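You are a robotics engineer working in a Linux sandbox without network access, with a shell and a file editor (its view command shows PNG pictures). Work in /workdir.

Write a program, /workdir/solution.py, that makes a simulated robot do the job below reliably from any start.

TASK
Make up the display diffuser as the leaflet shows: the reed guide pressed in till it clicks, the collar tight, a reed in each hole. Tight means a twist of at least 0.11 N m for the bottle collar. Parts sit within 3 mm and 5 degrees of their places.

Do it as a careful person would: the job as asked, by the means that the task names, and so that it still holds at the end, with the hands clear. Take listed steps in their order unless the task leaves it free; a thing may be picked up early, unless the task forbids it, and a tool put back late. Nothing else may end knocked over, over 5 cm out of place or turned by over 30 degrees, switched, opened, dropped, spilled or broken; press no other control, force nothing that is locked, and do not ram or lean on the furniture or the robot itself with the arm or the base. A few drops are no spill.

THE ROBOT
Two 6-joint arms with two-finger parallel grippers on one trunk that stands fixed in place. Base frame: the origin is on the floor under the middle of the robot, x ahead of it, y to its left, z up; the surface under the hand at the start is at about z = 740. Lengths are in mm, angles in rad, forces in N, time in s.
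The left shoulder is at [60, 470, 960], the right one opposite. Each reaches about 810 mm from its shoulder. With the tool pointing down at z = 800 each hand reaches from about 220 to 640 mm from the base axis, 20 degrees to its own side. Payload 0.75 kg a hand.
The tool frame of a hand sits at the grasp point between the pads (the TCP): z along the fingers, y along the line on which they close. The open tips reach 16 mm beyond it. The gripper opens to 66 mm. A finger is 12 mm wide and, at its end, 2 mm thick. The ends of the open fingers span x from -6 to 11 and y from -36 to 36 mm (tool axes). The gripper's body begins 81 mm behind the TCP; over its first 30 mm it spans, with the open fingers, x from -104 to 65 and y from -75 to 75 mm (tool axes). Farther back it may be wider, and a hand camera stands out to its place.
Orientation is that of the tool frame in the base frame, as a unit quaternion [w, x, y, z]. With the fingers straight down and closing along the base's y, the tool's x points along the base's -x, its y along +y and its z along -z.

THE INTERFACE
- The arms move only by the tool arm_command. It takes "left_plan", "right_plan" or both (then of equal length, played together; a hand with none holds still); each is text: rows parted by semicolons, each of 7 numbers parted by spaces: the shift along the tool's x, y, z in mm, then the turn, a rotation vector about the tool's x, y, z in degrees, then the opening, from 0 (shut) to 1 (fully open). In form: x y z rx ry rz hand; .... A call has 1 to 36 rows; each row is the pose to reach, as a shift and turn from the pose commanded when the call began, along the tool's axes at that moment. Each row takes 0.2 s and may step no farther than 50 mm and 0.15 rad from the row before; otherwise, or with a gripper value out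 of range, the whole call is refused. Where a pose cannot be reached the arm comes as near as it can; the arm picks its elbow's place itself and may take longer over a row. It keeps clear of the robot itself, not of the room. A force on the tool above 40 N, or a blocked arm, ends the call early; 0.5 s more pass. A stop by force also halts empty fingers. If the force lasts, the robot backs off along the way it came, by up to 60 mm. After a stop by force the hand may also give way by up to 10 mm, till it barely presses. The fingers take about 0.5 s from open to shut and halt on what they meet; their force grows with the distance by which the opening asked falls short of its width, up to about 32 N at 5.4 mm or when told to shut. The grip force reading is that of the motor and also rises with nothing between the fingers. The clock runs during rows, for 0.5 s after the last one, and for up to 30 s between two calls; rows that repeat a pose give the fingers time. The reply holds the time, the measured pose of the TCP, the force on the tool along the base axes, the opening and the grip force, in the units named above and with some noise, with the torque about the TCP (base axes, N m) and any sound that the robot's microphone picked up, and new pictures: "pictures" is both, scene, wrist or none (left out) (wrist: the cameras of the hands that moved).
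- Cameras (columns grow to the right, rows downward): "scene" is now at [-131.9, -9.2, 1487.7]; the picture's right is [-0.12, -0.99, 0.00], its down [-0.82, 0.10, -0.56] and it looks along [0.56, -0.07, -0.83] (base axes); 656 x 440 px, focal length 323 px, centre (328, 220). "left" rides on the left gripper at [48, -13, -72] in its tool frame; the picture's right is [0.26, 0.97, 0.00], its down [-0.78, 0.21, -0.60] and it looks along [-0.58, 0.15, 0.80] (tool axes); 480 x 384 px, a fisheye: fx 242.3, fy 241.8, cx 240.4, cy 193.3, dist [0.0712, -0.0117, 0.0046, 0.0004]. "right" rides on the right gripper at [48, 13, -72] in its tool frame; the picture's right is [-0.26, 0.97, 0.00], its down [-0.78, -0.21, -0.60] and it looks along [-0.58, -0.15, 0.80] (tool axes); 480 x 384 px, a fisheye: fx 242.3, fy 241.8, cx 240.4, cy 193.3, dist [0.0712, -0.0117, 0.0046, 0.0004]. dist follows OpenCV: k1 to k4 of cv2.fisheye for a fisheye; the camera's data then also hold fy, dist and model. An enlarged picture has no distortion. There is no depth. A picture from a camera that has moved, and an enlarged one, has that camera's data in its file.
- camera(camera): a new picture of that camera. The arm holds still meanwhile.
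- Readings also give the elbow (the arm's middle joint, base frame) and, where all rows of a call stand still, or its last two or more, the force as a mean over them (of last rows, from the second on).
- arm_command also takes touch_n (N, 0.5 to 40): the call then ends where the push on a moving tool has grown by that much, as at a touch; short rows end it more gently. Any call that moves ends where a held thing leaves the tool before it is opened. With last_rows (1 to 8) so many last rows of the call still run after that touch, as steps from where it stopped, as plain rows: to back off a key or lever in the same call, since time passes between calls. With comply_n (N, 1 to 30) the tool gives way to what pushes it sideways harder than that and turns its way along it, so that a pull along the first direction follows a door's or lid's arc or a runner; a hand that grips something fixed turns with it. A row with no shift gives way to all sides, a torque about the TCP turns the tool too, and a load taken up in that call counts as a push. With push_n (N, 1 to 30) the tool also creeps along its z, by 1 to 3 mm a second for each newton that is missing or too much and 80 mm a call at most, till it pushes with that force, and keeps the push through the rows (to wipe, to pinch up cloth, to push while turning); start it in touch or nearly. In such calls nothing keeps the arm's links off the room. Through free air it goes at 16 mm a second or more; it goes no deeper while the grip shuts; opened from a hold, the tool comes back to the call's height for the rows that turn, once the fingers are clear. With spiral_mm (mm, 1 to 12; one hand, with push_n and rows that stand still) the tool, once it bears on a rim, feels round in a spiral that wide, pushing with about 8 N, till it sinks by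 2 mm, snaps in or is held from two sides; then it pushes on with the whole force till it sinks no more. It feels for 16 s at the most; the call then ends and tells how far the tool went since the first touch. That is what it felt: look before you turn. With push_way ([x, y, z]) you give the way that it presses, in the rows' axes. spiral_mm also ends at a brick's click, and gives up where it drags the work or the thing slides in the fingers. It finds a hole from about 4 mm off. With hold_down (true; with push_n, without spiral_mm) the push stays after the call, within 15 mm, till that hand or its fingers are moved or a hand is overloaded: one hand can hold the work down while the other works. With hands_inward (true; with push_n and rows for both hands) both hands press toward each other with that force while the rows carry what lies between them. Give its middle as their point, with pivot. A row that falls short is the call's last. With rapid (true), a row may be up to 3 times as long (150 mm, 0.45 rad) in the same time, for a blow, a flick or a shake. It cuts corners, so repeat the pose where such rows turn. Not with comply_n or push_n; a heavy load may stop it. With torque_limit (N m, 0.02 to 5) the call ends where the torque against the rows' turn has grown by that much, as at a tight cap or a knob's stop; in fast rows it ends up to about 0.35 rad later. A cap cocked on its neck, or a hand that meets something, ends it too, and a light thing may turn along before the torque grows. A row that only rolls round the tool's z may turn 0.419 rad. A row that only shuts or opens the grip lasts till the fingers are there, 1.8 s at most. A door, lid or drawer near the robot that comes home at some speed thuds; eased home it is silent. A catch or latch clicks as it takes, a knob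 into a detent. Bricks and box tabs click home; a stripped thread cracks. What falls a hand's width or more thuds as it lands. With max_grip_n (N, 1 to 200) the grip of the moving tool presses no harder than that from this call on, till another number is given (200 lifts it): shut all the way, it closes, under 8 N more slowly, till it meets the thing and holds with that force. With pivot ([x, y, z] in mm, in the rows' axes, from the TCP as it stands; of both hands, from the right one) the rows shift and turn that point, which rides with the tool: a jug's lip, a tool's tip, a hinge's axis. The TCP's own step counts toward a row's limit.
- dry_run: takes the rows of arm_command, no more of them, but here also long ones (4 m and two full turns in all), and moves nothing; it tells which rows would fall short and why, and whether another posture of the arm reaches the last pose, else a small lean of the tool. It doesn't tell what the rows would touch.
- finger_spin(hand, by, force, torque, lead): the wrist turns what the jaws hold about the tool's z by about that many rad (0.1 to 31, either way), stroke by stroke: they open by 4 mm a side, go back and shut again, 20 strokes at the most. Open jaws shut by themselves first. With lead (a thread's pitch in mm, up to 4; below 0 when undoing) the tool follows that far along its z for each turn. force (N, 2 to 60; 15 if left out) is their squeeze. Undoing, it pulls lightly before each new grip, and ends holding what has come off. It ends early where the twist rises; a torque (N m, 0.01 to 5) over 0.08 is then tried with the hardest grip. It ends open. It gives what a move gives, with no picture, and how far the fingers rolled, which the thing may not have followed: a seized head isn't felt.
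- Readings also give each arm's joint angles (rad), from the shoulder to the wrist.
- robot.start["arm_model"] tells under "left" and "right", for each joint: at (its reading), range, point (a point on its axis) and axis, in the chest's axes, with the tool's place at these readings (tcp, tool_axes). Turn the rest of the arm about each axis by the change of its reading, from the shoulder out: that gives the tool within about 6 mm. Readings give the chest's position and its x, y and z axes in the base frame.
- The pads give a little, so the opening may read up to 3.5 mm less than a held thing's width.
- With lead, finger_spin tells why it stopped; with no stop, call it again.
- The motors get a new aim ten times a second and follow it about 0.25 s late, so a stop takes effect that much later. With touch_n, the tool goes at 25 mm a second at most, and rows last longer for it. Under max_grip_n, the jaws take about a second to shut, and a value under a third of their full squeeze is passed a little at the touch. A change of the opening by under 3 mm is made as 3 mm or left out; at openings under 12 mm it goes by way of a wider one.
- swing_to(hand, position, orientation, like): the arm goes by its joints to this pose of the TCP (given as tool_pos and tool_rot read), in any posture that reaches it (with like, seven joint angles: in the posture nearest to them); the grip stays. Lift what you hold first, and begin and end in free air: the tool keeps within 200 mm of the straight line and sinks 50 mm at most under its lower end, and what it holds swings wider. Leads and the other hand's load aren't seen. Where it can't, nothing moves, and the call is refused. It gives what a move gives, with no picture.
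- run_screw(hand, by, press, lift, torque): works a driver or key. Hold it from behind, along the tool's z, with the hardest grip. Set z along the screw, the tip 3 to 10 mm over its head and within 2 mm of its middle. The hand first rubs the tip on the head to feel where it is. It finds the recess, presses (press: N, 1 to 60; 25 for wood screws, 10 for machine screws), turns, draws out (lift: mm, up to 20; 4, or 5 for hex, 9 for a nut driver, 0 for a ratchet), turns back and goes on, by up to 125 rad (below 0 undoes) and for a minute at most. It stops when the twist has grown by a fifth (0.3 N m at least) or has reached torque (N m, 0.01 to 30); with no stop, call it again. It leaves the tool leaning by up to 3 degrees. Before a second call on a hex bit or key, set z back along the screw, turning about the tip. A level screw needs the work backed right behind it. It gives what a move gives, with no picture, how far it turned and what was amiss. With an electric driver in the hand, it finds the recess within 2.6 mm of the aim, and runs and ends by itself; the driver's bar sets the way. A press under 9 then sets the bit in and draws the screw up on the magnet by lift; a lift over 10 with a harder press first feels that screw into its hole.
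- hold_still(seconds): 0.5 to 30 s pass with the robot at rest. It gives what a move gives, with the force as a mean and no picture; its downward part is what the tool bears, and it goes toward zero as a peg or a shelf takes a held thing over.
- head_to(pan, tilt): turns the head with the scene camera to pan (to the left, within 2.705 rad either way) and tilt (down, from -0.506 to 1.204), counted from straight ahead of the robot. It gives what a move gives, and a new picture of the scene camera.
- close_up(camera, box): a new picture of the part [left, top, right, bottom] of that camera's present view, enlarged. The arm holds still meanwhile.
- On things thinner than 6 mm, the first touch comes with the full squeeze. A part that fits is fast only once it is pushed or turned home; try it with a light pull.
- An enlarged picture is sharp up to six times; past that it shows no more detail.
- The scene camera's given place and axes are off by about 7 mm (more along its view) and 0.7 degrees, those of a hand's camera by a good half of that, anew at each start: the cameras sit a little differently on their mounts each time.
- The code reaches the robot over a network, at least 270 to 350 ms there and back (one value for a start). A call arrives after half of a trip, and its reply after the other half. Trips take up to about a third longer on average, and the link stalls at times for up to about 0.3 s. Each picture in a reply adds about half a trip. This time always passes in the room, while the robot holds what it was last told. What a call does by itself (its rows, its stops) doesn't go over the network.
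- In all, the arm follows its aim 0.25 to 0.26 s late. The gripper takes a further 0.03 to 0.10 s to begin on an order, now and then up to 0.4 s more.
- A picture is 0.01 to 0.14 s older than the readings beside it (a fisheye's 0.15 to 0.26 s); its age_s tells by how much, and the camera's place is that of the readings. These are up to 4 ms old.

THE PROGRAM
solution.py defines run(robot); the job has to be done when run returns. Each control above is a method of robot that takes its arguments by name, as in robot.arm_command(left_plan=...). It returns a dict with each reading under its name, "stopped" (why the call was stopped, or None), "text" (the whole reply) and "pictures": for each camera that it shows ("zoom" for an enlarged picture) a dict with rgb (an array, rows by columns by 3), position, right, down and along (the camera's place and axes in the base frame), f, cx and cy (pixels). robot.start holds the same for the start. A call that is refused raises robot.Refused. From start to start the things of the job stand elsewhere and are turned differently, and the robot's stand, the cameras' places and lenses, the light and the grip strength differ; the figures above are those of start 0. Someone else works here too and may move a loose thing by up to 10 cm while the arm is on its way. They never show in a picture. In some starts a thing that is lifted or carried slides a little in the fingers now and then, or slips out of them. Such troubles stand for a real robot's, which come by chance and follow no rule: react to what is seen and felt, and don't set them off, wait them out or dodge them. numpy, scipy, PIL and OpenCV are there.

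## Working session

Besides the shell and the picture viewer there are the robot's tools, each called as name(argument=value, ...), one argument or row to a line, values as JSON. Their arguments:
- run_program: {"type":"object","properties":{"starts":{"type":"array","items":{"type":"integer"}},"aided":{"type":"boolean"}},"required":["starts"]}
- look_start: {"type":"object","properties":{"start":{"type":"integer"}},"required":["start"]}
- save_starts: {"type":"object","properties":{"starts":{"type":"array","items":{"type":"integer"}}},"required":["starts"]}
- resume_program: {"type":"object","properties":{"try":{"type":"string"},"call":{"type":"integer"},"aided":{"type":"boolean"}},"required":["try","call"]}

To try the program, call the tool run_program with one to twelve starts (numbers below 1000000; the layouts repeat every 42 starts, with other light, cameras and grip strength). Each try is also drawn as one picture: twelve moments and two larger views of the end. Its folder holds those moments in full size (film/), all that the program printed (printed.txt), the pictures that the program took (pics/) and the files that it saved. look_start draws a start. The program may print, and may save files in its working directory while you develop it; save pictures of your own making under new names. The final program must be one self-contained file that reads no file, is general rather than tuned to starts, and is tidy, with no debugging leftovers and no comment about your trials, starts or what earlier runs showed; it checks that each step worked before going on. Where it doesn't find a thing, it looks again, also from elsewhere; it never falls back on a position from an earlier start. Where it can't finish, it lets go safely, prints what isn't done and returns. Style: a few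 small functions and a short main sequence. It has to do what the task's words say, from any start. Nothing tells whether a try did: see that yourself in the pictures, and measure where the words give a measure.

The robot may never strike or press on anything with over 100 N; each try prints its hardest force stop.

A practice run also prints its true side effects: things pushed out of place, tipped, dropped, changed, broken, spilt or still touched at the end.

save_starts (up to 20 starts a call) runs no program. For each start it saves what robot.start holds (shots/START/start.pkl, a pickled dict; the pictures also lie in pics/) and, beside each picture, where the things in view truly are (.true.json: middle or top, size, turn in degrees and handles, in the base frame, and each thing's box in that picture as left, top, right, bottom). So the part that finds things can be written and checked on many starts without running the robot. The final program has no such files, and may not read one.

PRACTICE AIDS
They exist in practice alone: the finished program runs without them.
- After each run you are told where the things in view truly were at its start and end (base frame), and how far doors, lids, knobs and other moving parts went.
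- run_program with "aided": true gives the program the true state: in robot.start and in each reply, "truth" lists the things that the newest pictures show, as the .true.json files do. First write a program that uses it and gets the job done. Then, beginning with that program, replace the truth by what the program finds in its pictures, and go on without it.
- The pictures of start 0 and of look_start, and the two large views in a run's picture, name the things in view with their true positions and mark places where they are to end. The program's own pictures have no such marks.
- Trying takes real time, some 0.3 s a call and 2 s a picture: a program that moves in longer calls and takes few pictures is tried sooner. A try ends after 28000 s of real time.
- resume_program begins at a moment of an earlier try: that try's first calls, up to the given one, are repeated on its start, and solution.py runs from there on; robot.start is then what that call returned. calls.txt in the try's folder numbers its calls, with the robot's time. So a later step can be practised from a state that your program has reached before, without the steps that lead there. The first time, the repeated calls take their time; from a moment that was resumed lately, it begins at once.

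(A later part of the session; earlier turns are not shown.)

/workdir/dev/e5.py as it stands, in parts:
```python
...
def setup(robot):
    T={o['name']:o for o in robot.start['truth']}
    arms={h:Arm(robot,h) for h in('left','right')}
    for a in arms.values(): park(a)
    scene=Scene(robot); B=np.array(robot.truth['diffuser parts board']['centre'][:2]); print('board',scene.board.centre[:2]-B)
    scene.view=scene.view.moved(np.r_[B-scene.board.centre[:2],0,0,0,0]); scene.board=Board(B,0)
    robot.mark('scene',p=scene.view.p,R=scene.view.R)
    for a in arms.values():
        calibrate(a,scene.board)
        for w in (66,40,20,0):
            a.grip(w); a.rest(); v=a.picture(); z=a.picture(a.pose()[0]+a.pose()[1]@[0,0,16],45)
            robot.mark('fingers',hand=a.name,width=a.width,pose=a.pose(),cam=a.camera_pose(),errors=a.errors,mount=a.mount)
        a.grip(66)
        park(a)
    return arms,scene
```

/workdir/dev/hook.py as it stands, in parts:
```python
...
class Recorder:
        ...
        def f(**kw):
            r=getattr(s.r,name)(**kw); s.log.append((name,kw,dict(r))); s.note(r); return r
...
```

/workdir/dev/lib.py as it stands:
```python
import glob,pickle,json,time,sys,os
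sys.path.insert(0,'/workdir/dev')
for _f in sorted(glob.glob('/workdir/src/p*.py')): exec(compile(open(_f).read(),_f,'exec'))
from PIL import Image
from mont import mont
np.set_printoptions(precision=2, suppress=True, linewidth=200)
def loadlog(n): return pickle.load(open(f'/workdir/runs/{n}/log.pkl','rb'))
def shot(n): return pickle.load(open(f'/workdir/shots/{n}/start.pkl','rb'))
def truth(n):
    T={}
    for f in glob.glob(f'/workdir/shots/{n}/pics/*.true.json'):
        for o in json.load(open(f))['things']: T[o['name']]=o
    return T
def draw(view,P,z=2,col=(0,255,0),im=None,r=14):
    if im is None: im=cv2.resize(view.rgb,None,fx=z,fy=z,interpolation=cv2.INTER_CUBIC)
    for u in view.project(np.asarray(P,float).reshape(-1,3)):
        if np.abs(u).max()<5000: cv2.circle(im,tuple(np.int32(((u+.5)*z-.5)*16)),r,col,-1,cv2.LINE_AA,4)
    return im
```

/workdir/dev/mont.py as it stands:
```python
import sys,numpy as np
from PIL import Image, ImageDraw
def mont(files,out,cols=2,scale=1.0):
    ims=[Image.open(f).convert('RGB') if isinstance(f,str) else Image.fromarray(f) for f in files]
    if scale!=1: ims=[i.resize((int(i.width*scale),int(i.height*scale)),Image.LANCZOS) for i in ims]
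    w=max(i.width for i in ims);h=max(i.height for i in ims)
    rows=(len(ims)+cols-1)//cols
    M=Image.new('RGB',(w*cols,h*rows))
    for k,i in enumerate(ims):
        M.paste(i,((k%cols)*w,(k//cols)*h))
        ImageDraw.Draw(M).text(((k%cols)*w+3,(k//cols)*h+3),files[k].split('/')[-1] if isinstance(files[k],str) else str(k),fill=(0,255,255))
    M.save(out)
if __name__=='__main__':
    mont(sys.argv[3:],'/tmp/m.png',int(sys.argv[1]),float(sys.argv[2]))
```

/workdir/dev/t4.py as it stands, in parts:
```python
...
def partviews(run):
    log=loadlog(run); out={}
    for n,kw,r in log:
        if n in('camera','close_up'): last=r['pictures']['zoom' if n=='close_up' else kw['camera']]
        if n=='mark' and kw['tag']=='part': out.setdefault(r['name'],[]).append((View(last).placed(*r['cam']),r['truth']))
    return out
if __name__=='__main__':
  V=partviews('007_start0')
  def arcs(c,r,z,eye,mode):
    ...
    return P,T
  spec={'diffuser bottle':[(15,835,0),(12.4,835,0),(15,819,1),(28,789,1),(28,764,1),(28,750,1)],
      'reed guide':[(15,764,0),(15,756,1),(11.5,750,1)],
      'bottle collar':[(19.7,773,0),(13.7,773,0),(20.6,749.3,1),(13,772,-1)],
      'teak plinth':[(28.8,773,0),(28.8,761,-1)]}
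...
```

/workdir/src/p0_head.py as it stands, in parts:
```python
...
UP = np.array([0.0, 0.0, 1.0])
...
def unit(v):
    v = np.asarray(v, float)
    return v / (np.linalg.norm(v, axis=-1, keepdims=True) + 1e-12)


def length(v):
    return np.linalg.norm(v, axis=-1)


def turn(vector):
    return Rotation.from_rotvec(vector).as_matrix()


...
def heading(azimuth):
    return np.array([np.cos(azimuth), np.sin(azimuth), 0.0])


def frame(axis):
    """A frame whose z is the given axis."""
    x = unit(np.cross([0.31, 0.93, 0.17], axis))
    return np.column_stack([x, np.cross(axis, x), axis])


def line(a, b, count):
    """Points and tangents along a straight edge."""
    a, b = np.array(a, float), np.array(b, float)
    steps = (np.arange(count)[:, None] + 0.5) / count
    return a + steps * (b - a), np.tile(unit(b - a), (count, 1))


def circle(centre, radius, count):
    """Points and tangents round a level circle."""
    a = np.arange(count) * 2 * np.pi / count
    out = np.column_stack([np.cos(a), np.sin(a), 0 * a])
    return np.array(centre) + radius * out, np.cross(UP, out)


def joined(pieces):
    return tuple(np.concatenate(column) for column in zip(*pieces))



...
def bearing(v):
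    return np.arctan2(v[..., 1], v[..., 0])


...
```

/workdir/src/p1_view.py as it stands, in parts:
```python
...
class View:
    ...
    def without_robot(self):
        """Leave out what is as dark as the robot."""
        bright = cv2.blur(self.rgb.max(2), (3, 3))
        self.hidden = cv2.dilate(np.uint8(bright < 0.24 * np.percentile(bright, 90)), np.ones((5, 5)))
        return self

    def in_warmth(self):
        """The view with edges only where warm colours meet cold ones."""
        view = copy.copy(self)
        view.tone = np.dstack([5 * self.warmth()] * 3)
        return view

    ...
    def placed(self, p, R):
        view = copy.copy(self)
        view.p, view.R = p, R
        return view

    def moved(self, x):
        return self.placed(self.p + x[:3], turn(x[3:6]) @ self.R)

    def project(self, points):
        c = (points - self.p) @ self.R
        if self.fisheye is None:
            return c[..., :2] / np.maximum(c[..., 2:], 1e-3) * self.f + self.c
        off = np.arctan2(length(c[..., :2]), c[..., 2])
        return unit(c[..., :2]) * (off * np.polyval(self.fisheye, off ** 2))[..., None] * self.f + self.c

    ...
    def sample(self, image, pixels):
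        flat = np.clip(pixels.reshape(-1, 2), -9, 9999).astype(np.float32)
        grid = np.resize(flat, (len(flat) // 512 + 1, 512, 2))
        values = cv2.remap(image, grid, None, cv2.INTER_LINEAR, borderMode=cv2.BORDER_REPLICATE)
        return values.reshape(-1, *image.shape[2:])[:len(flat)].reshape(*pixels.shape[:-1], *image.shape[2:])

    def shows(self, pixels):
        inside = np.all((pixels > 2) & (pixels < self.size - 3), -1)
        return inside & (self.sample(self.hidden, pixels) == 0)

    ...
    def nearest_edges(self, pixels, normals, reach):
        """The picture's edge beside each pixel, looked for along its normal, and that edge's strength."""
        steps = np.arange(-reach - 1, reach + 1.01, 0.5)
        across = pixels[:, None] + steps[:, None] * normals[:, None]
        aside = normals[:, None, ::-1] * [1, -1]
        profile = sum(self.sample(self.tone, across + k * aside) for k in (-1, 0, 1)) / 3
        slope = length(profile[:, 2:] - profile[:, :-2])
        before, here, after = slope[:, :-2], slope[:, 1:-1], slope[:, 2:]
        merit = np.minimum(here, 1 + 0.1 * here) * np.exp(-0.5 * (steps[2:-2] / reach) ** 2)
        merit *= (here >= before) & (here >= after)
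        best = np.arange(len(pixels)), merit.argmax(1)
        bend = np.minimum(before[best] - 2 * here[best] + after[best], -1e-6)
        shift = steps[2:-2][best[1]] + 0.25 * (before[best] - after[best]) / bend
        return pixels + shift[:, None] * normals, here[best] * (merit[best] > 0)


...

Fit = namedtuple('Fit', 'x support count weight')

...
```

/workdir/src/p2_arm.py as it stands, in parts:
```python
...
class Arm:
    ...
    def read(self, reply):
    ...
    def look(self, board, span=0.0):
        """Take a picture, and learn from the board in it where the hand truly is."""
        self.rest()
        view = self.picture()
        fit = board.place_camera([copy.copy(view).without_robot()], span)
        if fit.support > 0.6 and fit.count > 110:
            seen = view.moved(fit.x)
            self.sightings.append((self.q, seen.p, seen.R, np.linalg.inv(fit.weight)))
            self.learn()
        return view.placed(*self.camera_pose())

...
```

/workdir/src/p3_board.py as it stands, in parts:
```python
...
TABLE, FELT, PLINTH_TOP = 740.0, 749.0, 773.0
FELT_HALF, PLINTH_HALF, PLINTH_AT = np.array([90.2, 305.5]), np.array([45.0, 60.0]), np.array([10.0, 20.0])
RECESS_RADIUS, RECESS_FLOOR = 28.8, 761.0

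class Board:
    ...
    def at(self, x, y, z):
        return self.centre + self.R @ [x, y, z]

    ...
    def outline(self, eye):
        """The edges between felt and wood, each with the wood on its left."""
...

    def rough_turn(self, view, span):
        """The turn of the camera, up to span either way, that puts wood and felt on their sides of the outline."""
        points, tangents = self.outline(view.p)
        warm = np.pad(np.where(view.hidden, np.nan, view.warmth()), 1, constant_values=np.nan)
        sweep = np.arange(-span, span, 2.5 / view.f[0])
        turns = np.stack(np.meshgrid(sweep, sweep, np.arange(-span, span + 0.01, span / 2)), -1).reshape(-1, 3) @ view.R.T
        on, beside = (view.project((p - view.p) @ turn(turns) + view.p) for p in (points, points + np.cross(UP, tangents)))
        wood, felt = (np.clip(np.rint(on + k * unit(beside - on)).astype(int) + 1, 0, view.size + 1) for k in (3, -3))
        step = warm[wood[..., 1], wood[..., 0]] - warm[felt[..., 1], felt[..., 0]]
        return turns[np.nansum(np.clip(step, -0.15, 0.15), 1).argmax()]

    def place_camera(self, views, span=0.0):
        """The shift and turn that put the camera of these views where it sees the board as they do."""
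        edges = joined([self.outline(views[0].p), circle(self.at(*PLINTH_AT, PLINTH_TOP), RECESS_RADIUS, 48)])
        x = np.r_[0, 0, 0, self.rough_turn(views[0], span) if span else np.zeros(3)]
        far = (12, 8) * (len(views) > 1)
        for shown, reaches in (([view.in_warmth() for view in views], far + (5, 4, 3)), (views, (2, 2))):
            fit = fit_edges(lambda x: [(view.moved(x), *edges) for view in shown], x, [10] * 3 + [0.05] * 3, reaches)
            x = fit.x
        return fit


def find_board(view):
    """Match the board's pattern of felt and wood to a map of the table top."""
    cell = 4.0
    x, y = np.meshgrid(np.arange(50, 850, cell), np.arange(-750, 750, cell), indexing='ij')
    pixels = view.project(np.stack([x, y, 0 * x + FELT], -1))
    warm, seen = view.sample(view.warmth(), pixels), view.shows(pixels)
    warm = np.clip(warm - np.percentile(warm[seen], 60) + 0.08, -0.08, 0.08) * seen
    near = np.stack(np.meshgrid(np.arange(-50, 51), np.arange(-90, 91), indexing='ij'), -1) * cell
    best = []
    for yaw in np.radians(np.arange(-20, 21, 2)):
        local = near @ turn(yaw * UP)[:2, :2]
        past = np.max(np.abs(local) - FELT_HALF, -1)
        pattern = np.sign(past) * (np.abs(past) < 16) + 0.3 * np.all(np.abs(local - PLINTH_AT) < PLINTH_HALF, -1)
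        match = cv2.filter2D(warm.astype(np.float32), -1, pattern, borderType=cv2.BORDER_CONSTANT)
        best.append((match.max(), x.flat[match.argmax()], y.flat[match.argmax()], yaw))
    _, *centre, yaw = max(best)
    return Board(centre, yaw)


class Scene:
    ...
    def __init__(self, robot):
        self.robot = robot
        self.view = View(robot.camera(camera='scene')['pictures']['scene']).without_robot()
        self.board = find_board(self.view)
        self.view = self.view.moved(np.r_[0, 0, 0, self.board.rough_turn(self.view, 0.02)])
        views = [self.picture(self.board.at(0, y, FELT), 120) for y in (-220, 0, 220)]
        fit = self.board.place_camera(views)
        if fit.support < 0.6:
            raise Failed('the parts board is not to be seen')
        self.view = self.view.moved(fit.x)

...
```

View /tmp/m.png

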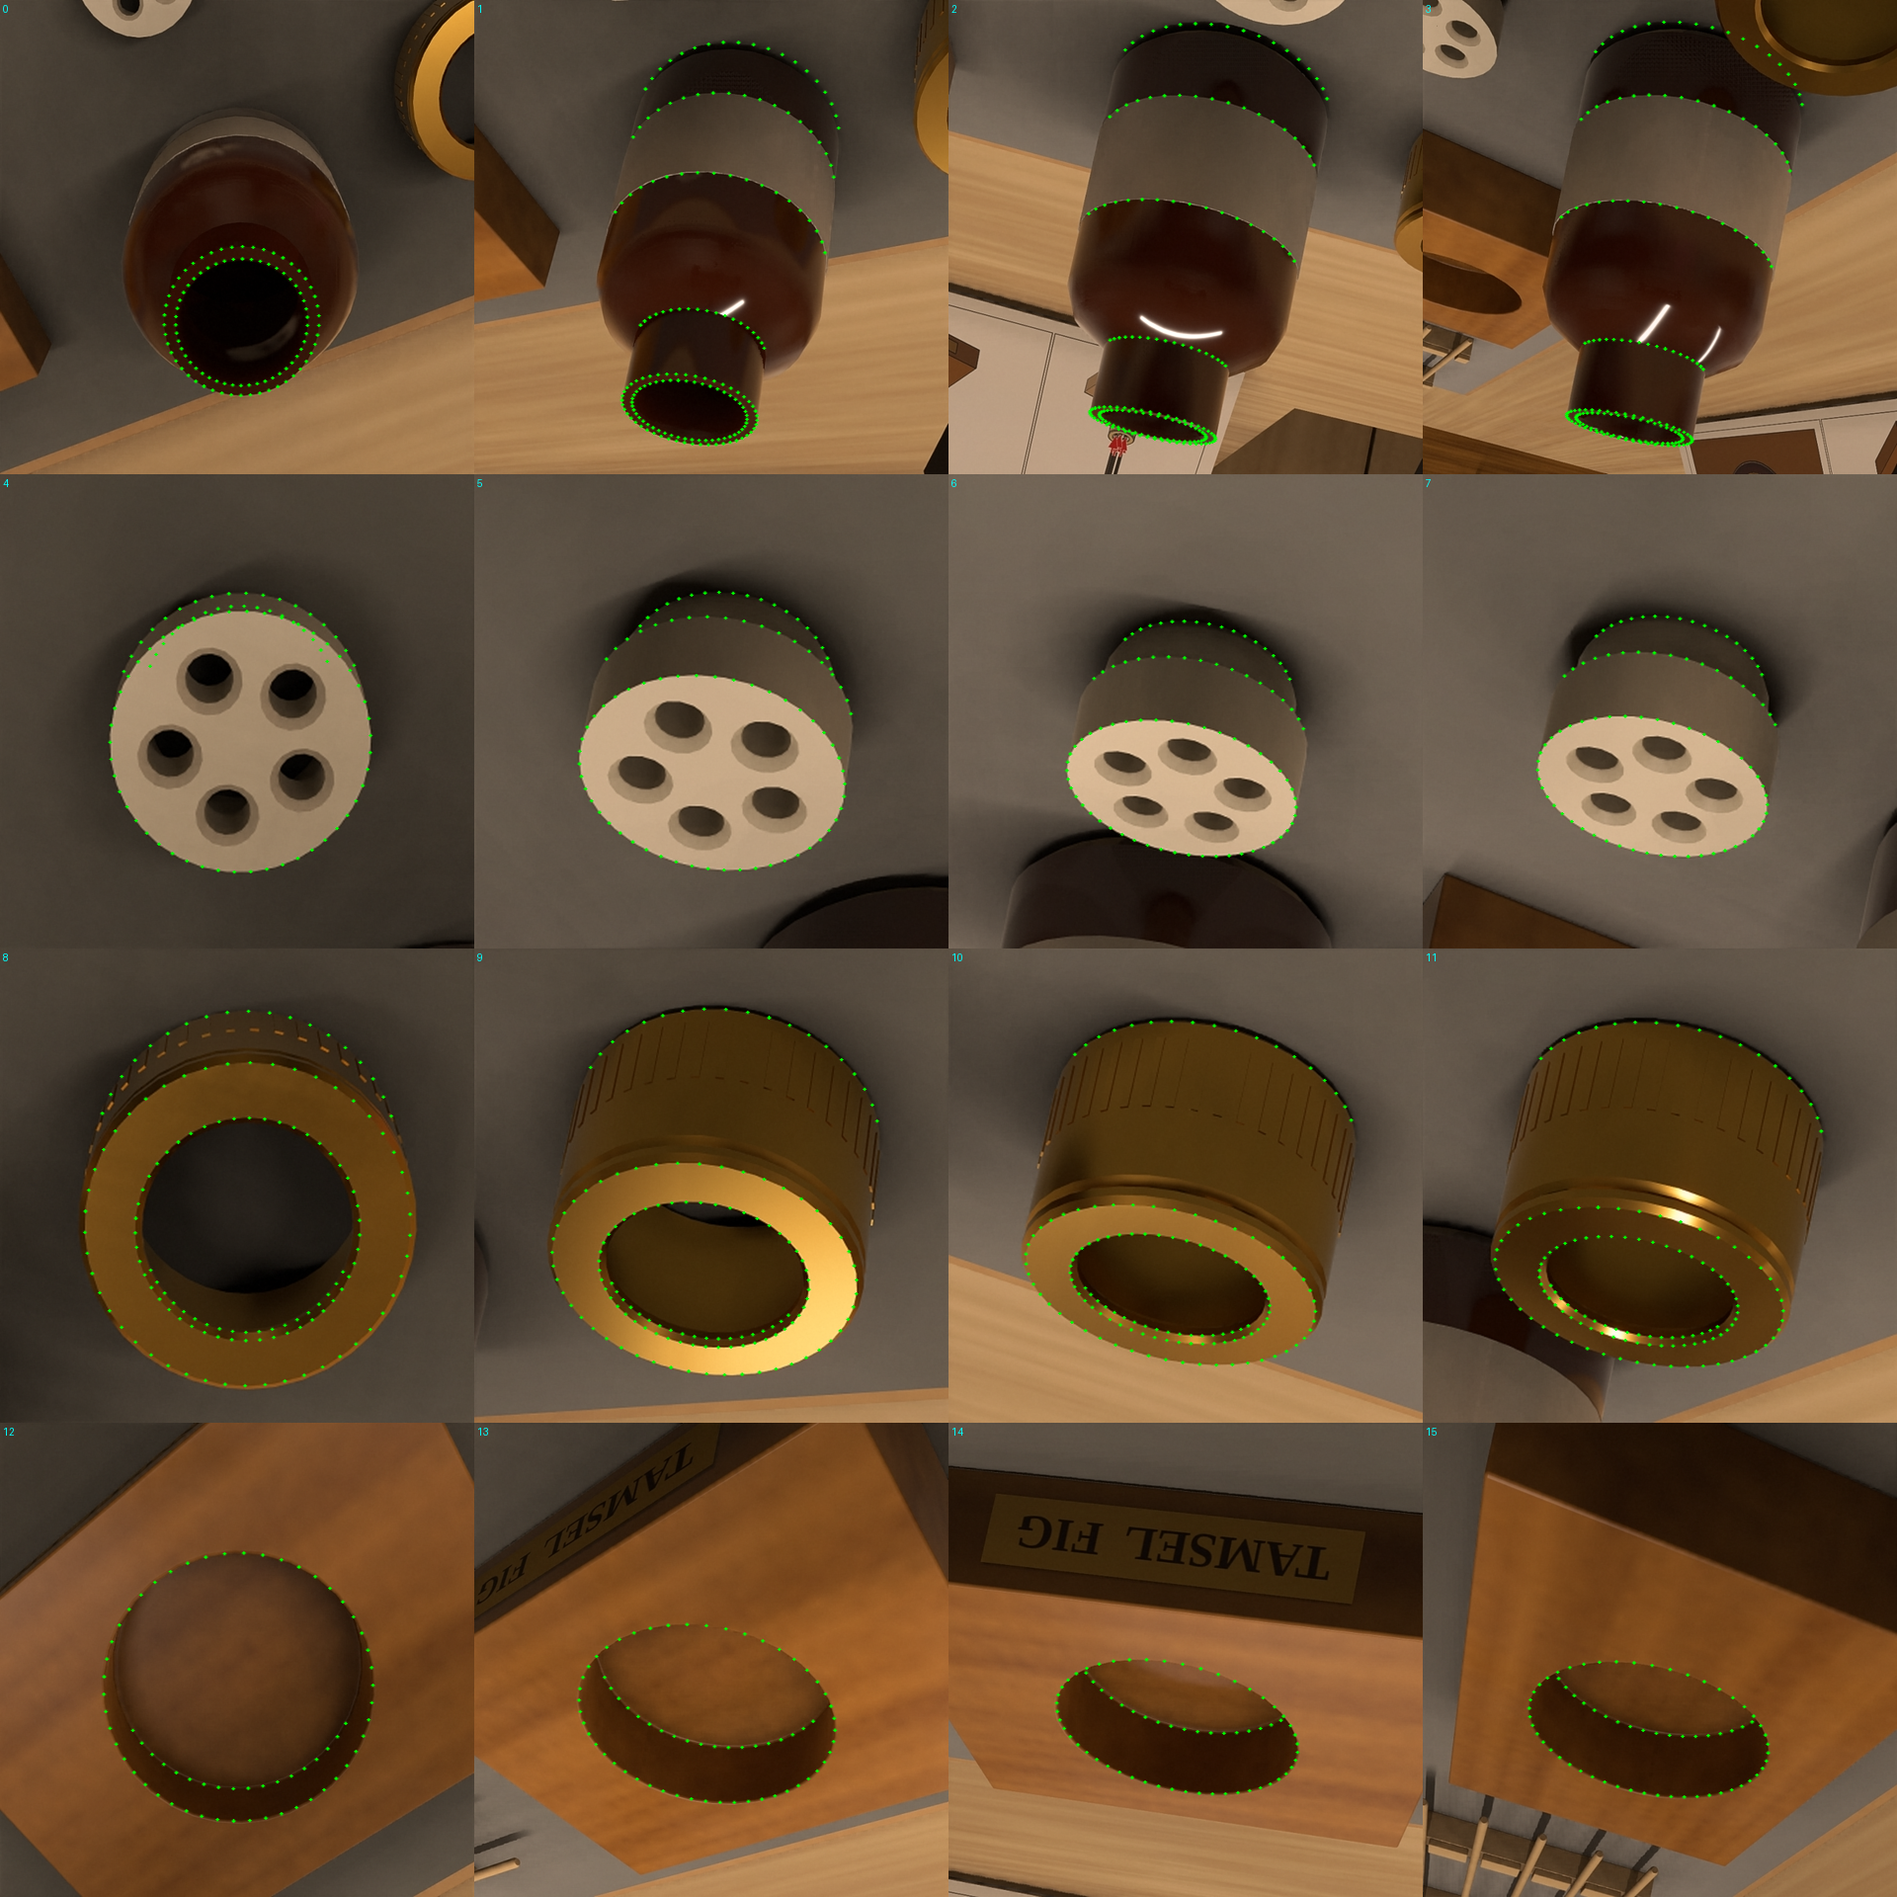

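```bash
cd /workdir; python3 - <<'EOF'
s=open('/workdir/src/p1_view.py').read()
a=s.index("Fit = namedtuple(")
s=s[:a]+'''Fit = namedtuple('Fit', 'p R support count weight')


def fit_edges(views, edges, p, R, spread, reaches, faint=0.25):
    """Move a body from the pose (p, R) until its edges lie on those of the pictures.

    edges(eye) gives their points and tangents in the body's own frame; spread is how far off each
    part of the pose may be, and reaches how many pixels away the edges are looked for, round by round.
    """
    spread, moved = np.array(spread, float), np.zeros(6)
    for reach in reaches:
        gaps, slopes, count = [], [], 0
        for view in views:
            points, tangents = edges((view.p - p) @ R)
            points = points @ R.T
            pixels, normals = view.normals(p + points, tangents @ R.T)
            shift, strength = view.nearest_edges(pixels, normals, reach)
            push = np.sum((view.project(p + points + 0.01 * np.eye(3)[:, None]) - pixels) * normals, -1).T / 0.01
            seen = view.shows(pixels)
            count += seen.sum()
            gaps.append(-shift[seen & (strength > faint)])
            slopes.append(np.hstack([push, np.cross(points, push)])[seen & (strength > faint)] * spread)
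        gap, slope, step = np.concatenate(gaps), np.concatenate(slopes), np.zeros(6)
        for width in reach / np.array([2.0, 3, 3, 4, 5, 5]):
            trust = 4 / (1 + ((gap + slope @ step) / width) ** 2) ** 2
            weight = slope.T @ (trust[:, None] * slope) + np.eye(6)
            step = -np.linalg.solve(weight, slope.T @ (trust * gap) + moved)
        moved += step
        p, R = p + (step * spread)[:3], turn((step * spread)[3:]) @ R
    support = np.sum(np.abs(gap + slope @ step) < 0.4 * reaches[-1]) / max(count, 1)
    return Fit(p, R, support, count, weight / np.outer(spread, spread))
'''
s=s.replace('''        """The picture's edge beside each pixel, looked for along its normal, and that edge's strength."""''','''        """How far along its normal the picture's edge lies from each pixel, and that edge's strength."""''')
s=s.replace("return pixels + shift[:, None] * normals, here[best] * (merit[best] > 0)","return shift, here[best] * (merit[best] > 0)")
s=s.replace('''    def moved(self, x):
        return self.placed(self.p + x[:3], turn(x[3:6]) @ self.R)

''','')
open('/workdir/src/p1_view.py','w').write(s)

s=open('/workdir/src/p3_board.py').read()
s=s.replace("RECESS_RADIUS, RECESS_FLOOR = 28.8, 761.0","RECESS_RADIUS, RECESS_FLOOR = 28.9, 756.0")
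s=s.replace('''    def rough_turn(self, view, span):
        """The turn of the camera, up to span either way, that puts wood and felt on their sides of the outline."""''','''    def rough_axes(self, view, span):
        """The camera's axes, turned by up to span, that put wood and felt on their sides of the outline."""''')
s=s.replace("return turns[np.nansum(np.clip(step, -0.15, 0.15), 1).argmax()]","return turn(turns[np.nansum(np.clip(step, -0.15, 0.15), 1).argmax()]) @ view.R")
a=s.index("    def place_camera"); b=s.index("def find_board")
s=s[:a]+'''    def place_camera(self, views, reaches):
        """The pose at which the camera of these views sees the board as they do."""
        eye = views[0].p
        points, tangents = joined([self.outline(eye), circle(self.at(*PLINTH_AT, PLINTH_TOP), RECESS_RADIUS, 48)])
        fit = Fit(eye, np.eye(3), 0, 0, None)
        for shown, rounds in (([view.in_warmth() for view in views], reaches), (views, (2, 2))):
            fit = fit_edges(shown, lambda _: (points - eye, tangents), fit.p, fit.R, [10] * 3 + [0.05] * 3, rounds)
        return fit._replace(p=eye + (eye - fit.p) @ fit.R, R=fit.R.T @ views[0].R)


'''+s[b:]
s=s.replace("self.view = self.view.moved(np.r_[0, 0, 0, self.board.rough_turn(self.view, 0.02)])","self.view.R = self.board.rough_axes(self.view, 0.02)")
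s=s.replace("fit = self.board.place_camera(views)","fit = self.board.place_camera(views, (12, 8, 5, 4, 3))")
s=s.replace("self.view = self.view.moved(fit.x)","self.view = self.view.placed(fit.p, fit.R)")
open('/workdir/src/p3_board.py','w').write(s)

s=open('/workdir/src/p2_arm.py').read()
s=s.replace('''        fit = board.place_camera([copy.copy(view).without_robot()], span)
        if fit.support > 0.6 and fit.count > 110:
            seen = view.moved(fit.x)
            self.sightings.append((self.q, seen.p, seen.R, np.linalg.inv(fit.weight)))
''','''        clear = copy.copy(view).without_robot()
        if span:
            clear.R = board.rough_axes(clear, span)
        fit = board.place_camera([clear], (5, 4, 3))
        if fit.support > 0.6 and fit.count > 110:
            self.sightings.append((self.q, fit.p, fit.R, np.linalg.inv(fit.weight)))
''')
open('/workdir/src/p2_arm.py','w').write(s)
s=open('/workdir/dev/e5.py').read()
s=s.replace("scene.view=scene.view.moved(np.r_[B-scene.board.centre[:2],0,0,0,0])","scene.view.p=scene.view.p+np.r_[B-scene.board.centre[:2],0]")
open('/workdir/dev/e5.py','w').write(s)
EOF
cat > src/p4_parts.py <<'EOF'

# ---------------------------------------------------------------- the round parts

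class Shape:
    """A turned part, given by the corners (radius, height, sharp) of its section, counter-clockwise."""

    def __init__(self, name, corners):
        corners = np.array(corners, float)
        self.name, self.height, self.radius = name, corners[:, 1].max(), corners[:, 0].max()
        self.section, self.sharp = corners[:, :2] - [0, self.height / 2], corners[:, 2] > 0
        self.sides = np.roll(self.section, -1, 0) - self.section
        self.outward = unit(self.sides)[:, ::-1] * [1, -1]
        self.solid = np.zeros((1000, 400), np.uint8)
        cv2.fillPoly(self.solid, [np.int32(10 * self.section + [0, 500])], 1)
        self.solid = cv2.erode(self.solid, np.ones((3, 3)))

    def holds(self, points):
        rows, columns = np.clip(10 * points[..., 2] + 500, 0, 999), np.minimum(10 * length(points[..., :2]), 399)
        return self.solid[rows.astype(int), columns.astype(int)] > 0

    def rings(self, count):
        """Points and tangents round every corner of the section."""
        out, tangents = circle([0, 0, 0], 1, count)
        points = self.section[:, None, :1] * out + self.section[:, None, 1:] * UP
        return points, np.broadcast_to(tangents, points.shape), out

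    def edges(self, eye):
        """The outline and the sharp corners that an eye sees; all in the part's own frame."""
        points, tangents, out = self.rings(40)
        normals = self.outward[:, None, :1] * out + self.outward[:, None, 1:] * UP
        after, before = (np.sum(n * (eye - points), -1) > 0 for n in (normals, np.roll(normals, 1, 0)))
        shown = ((after != before) | (after & self.sharp[:, None])) & (self.section[:, :1] > 0)
        pieces = [(points[shown], tangents[shown])]
        for (r, z), (dr, dz), (nr, nz) in zip(self.section, self.sides, self.outward):
            graze = (r * nr - nz * (eye[2] - z)) / (nr * length(eye[:2]) + 1e-9)
            for swing in (1, -1) if nr > 0.1 and abs(graze) < 1 and np.hypot(dr, dz) > 2 else ():
                way = heading(bearing(eye) + swing * np.arccos(graze))
                pieces.append(line(r * way + z * UP, (r + dr) * way + (z + dz) * UP, int(8 * np.hypot(dr, dz) / self.radius) + 1))
        points, tangents = joined(pieces)
        sight = points[:, None] + unit(eye - points)[:, None] * np.geomspace(0.7, 2.5 * self.radius, 40)[:, None]
        free = ~self.holds(sight).any(1)
        return points[free], tangents[free]


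BOTTLE = Shape('bottle', [(0, 0, 0), (26.5, 0, 0), (28, 1.5, 0), (28, 17.4, 1), (28, 41.8, 1), (28, 57, 0), (24, 64, 0),
                          (16, 69, 1), (16, 86, 1), (13.6, 86, 1), (13.6, 40, 0), (0, 40, 0)])
GUIDE = Shape('reed guide', [(0, 0, 0), (12, 0, 1), (13.3, 2, 0), (13.3, 7, 0), (15, 7, 1), (15, 15, 1), (0, 15, 0)])
COLLAR = Shape('collar', [(17, 0, 1), (21, 0, 1), (21, 23.3, 0), (20.3, 24, 1), (14, 24, 1), (13.2, 23.2, 0), (13.2, 22, 0),
                          (17, 22, 0)])
EOF
cat > dev/t5.py <<'EOF'
from lib import *
from t4 import partviews
SH={'diffuser bottle':BOTTLE,'reed guide':GUIDE,'bottle collar':COLLAR}
ims=[]
for run in ('007_start0','007_start9'):
  V=partviews(run)
  for n,S in SH.items():
    if run[-1]=='9' and n!='reed guide': continue
    t=V[n][0][1]; vs=[v for v,_ in V[n]]; R=np.eye(3) if t['tilt']<90 else turn([np.pi,0,0])
    for v in vs[-3:]:
        t0=time.time(); f=fit_edges([v],S.edges,np.array(t['centre']),R,[3,3,0.3,.02,.02,.02],(12,8,5,3,2,2)); print(n,f.p-t['centre'],np.degrees(f.R[:2,2]),f.support,f.count,time.time()-t0)
        P=S.edges((v.p-f.p)@f.R)[0]@f.R.T+f.p; ims.append(draw(v,P,1,r=16))
mont(ims,'/tmp/m.png',3)
EOF
cd dev; python3 t5.py
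```

```text
diffuser bottle [0.17 0.55 0.26] [-0.1   0.15] 0.7725118483412322 211 0.013606548309326172
diffuser bottle [0.54 0.47 0.22] [0.08 0.24] 0.7033492822966507 209 0.011918067932128906
diffuser bottle [0.22 1.25 0.32] [ 0.11 -0.06] 0.7033492822966507 209 0.011716127395629883
reed guide [0.3 0.7 0.4] [-0.14  0.2 ] 0.7666666666666667 90 0.0073506832122802734
reed guide [0.82 0.89 0.39] [-0.23  0.13] 0.8152173913043478 92 0.007158041000366211
reed guide [0.38 0.42 0.07] [-0.13  0.31] 0.7282608695652174 92 0.00699162483215332
bottle collar [ 0.79  0.38 -0.06] [-0.1   0.09] 0.8352941176470589 170 0.008922815322875977
bottle collar [ 1.01  0.79 -0.03] [0.03 0.13] 0.8874172185430463 151 0.008433818817138672
bottle collar [ 0.25 -0.17  0.4 ] [-0.05 -0.07] 0.8421052631578947 152 0.008265018463134766
reed guide [0.43 1.11 0.19] [-1.09  1.31] 0.4375 112 0.008501291275024414
reed guide [-0.32  1.59  0.11] [-1.5  -1.82] 0.3181818181818182 110 0.00756382942199707
reed guide [0.2  0.96 0.67] [0.52 1.27] 0.5370370370370371 108 0.008821725845336914
```

View /tmp/m.png

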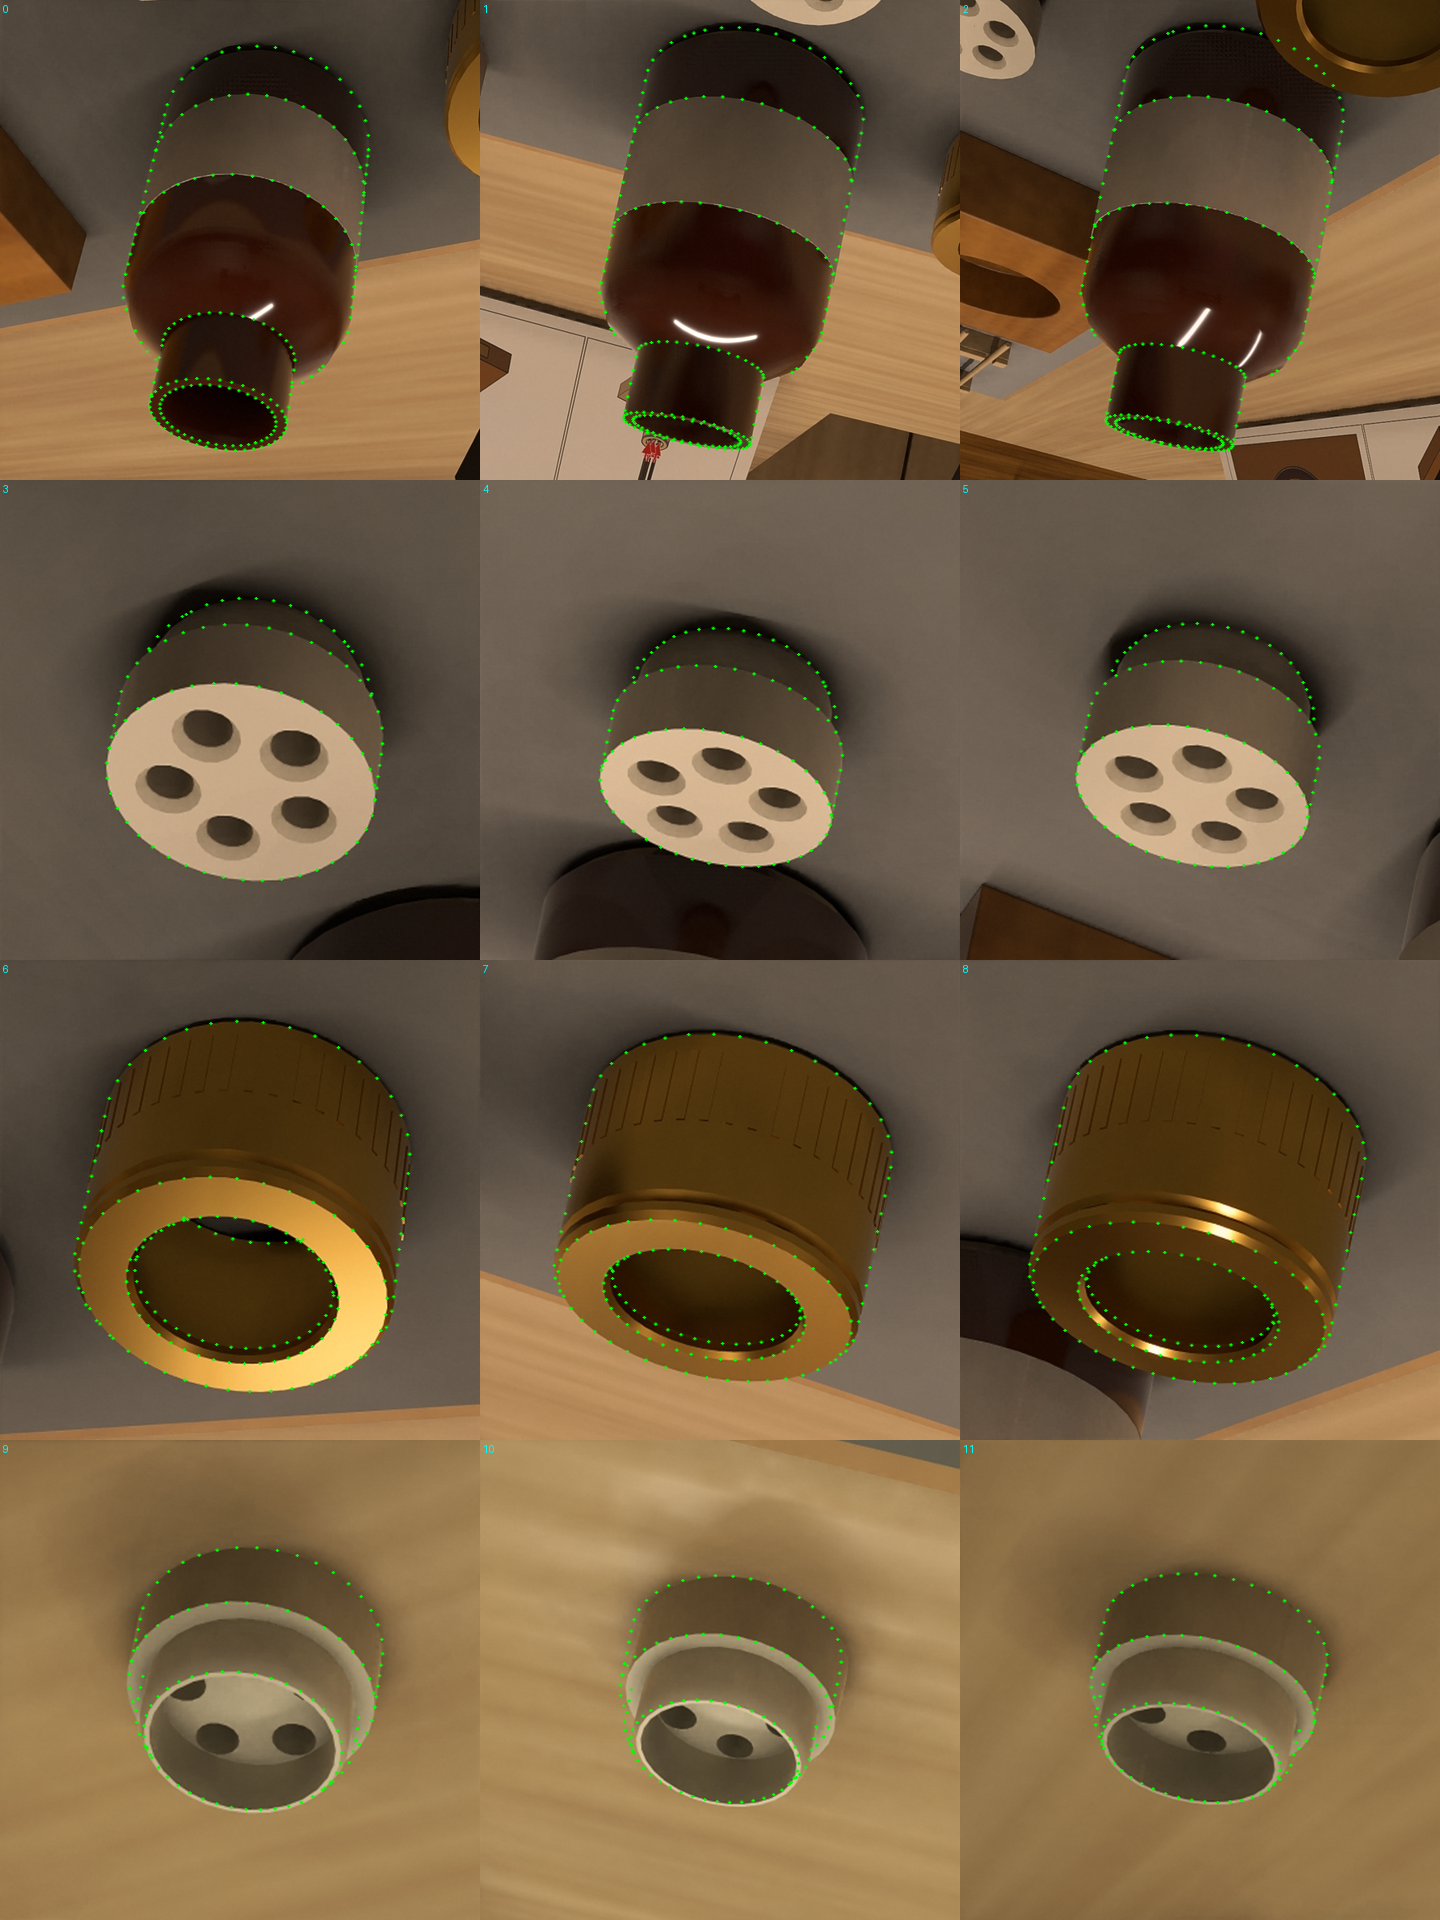

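```bash
cd /workdir/dev; cat > t6.py <<'EOF'
from lib import *
from t4 import partviews
from scipy.optimize import minimize
V0=partviews('007_start0'); V9=partviews('007_start9')
def tune(make,x0,data,step=0.3):
    poses=[(np.array(t['centre']),np.eye(3) if t['tilt']<90 else turn([np.pi,0,0])) for v,t in data]
    x=np.array(x0,float)
    for it in range(4):
        S=make(x); poses=[fit_edges([v],S.edges,*P,[1,1,0.3,.005,.005,.005],(8,5,3,2))[:2] for (v,t),P in zip(data,poses)]
        def score(x):
            S=make(x); s=0
            for (v,t),(p,R) in zip(data,poses):
                P,T=S.edges((v.p-p)@R); u,n=v.normals(P@R.T+p,T@R.T)
                s+=np.mean(np.minimum(length(v.sample(v.tone,u+n)-v.sample(v.tone,u-n)),2)**.5)
            return s
        for k in range(len(x)):
            c=x[k]+np.arange(-4,5)*step/(1+it); x[k]=c[np.argmax([score(np.r_[x[:k],v,x[k+1:]]) for v in c])]
        print(x,score(x))
    S=make(x); return [draw(v,S.edges((v.p-p)@R)[0]@R.T+p,1,r=16) for (v,t),(p,R) in zip(data,poses)]
g=lambda x:Shape('g',[(0,x[3],0),(x[0],x[3],1),(x[0],0,1),(x[1],0,1),(x[2],7,1),(15,7,1),(15,15,1),(0,15,0)])
ims=tune(g,[11.5,12.1,12.4,7],V0['reed guide'][2:]+V9['reed guide'][1:],0.2)
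b=lambda x:Shape('b',[(0, 0, 0), (28-x[0], 0, 0), (28, x[1], 0), (28, 17.4, 1), (28, 41.8, 1), (28, x[2], 0), (x[3], x[4], 0),(x[5],x[6],0),(16, 69, 1), (16, 86, 1), (13.6, 86, 1), (13.6, 40, 0), (0, 40, 0)])
ims+=tune(b,[1.5,1.5,57,24,64,17,68.6],V0['diffuser bottle'][1:],0.4)[1:]
mont(ims,'/tmp/m.png',3)
EOF
python3 t6.py
```

```text
[11.5 11.9 12.6  7. ] 6.5681567
[11.2 11.9 12.6  6.8] 7.3469954
[11.13 11.9  12.6   6.87] 7.4692745
[11.13 11.85 12.6   6.92] 7.483691
[ 0.3  2.7 56.2 23.6 64.  16.6 68.2] 4.87361
[ 0.3  2.9 56.2 23.2 64.2 17.  68.2] 4.8820953
[ 0.3   3.43 56.2  23.2  64.2  17.   68.07] 4.893447
[ 0.4   3.83 56.2  23.2  64.2  17.   68.07] 4.897152
```

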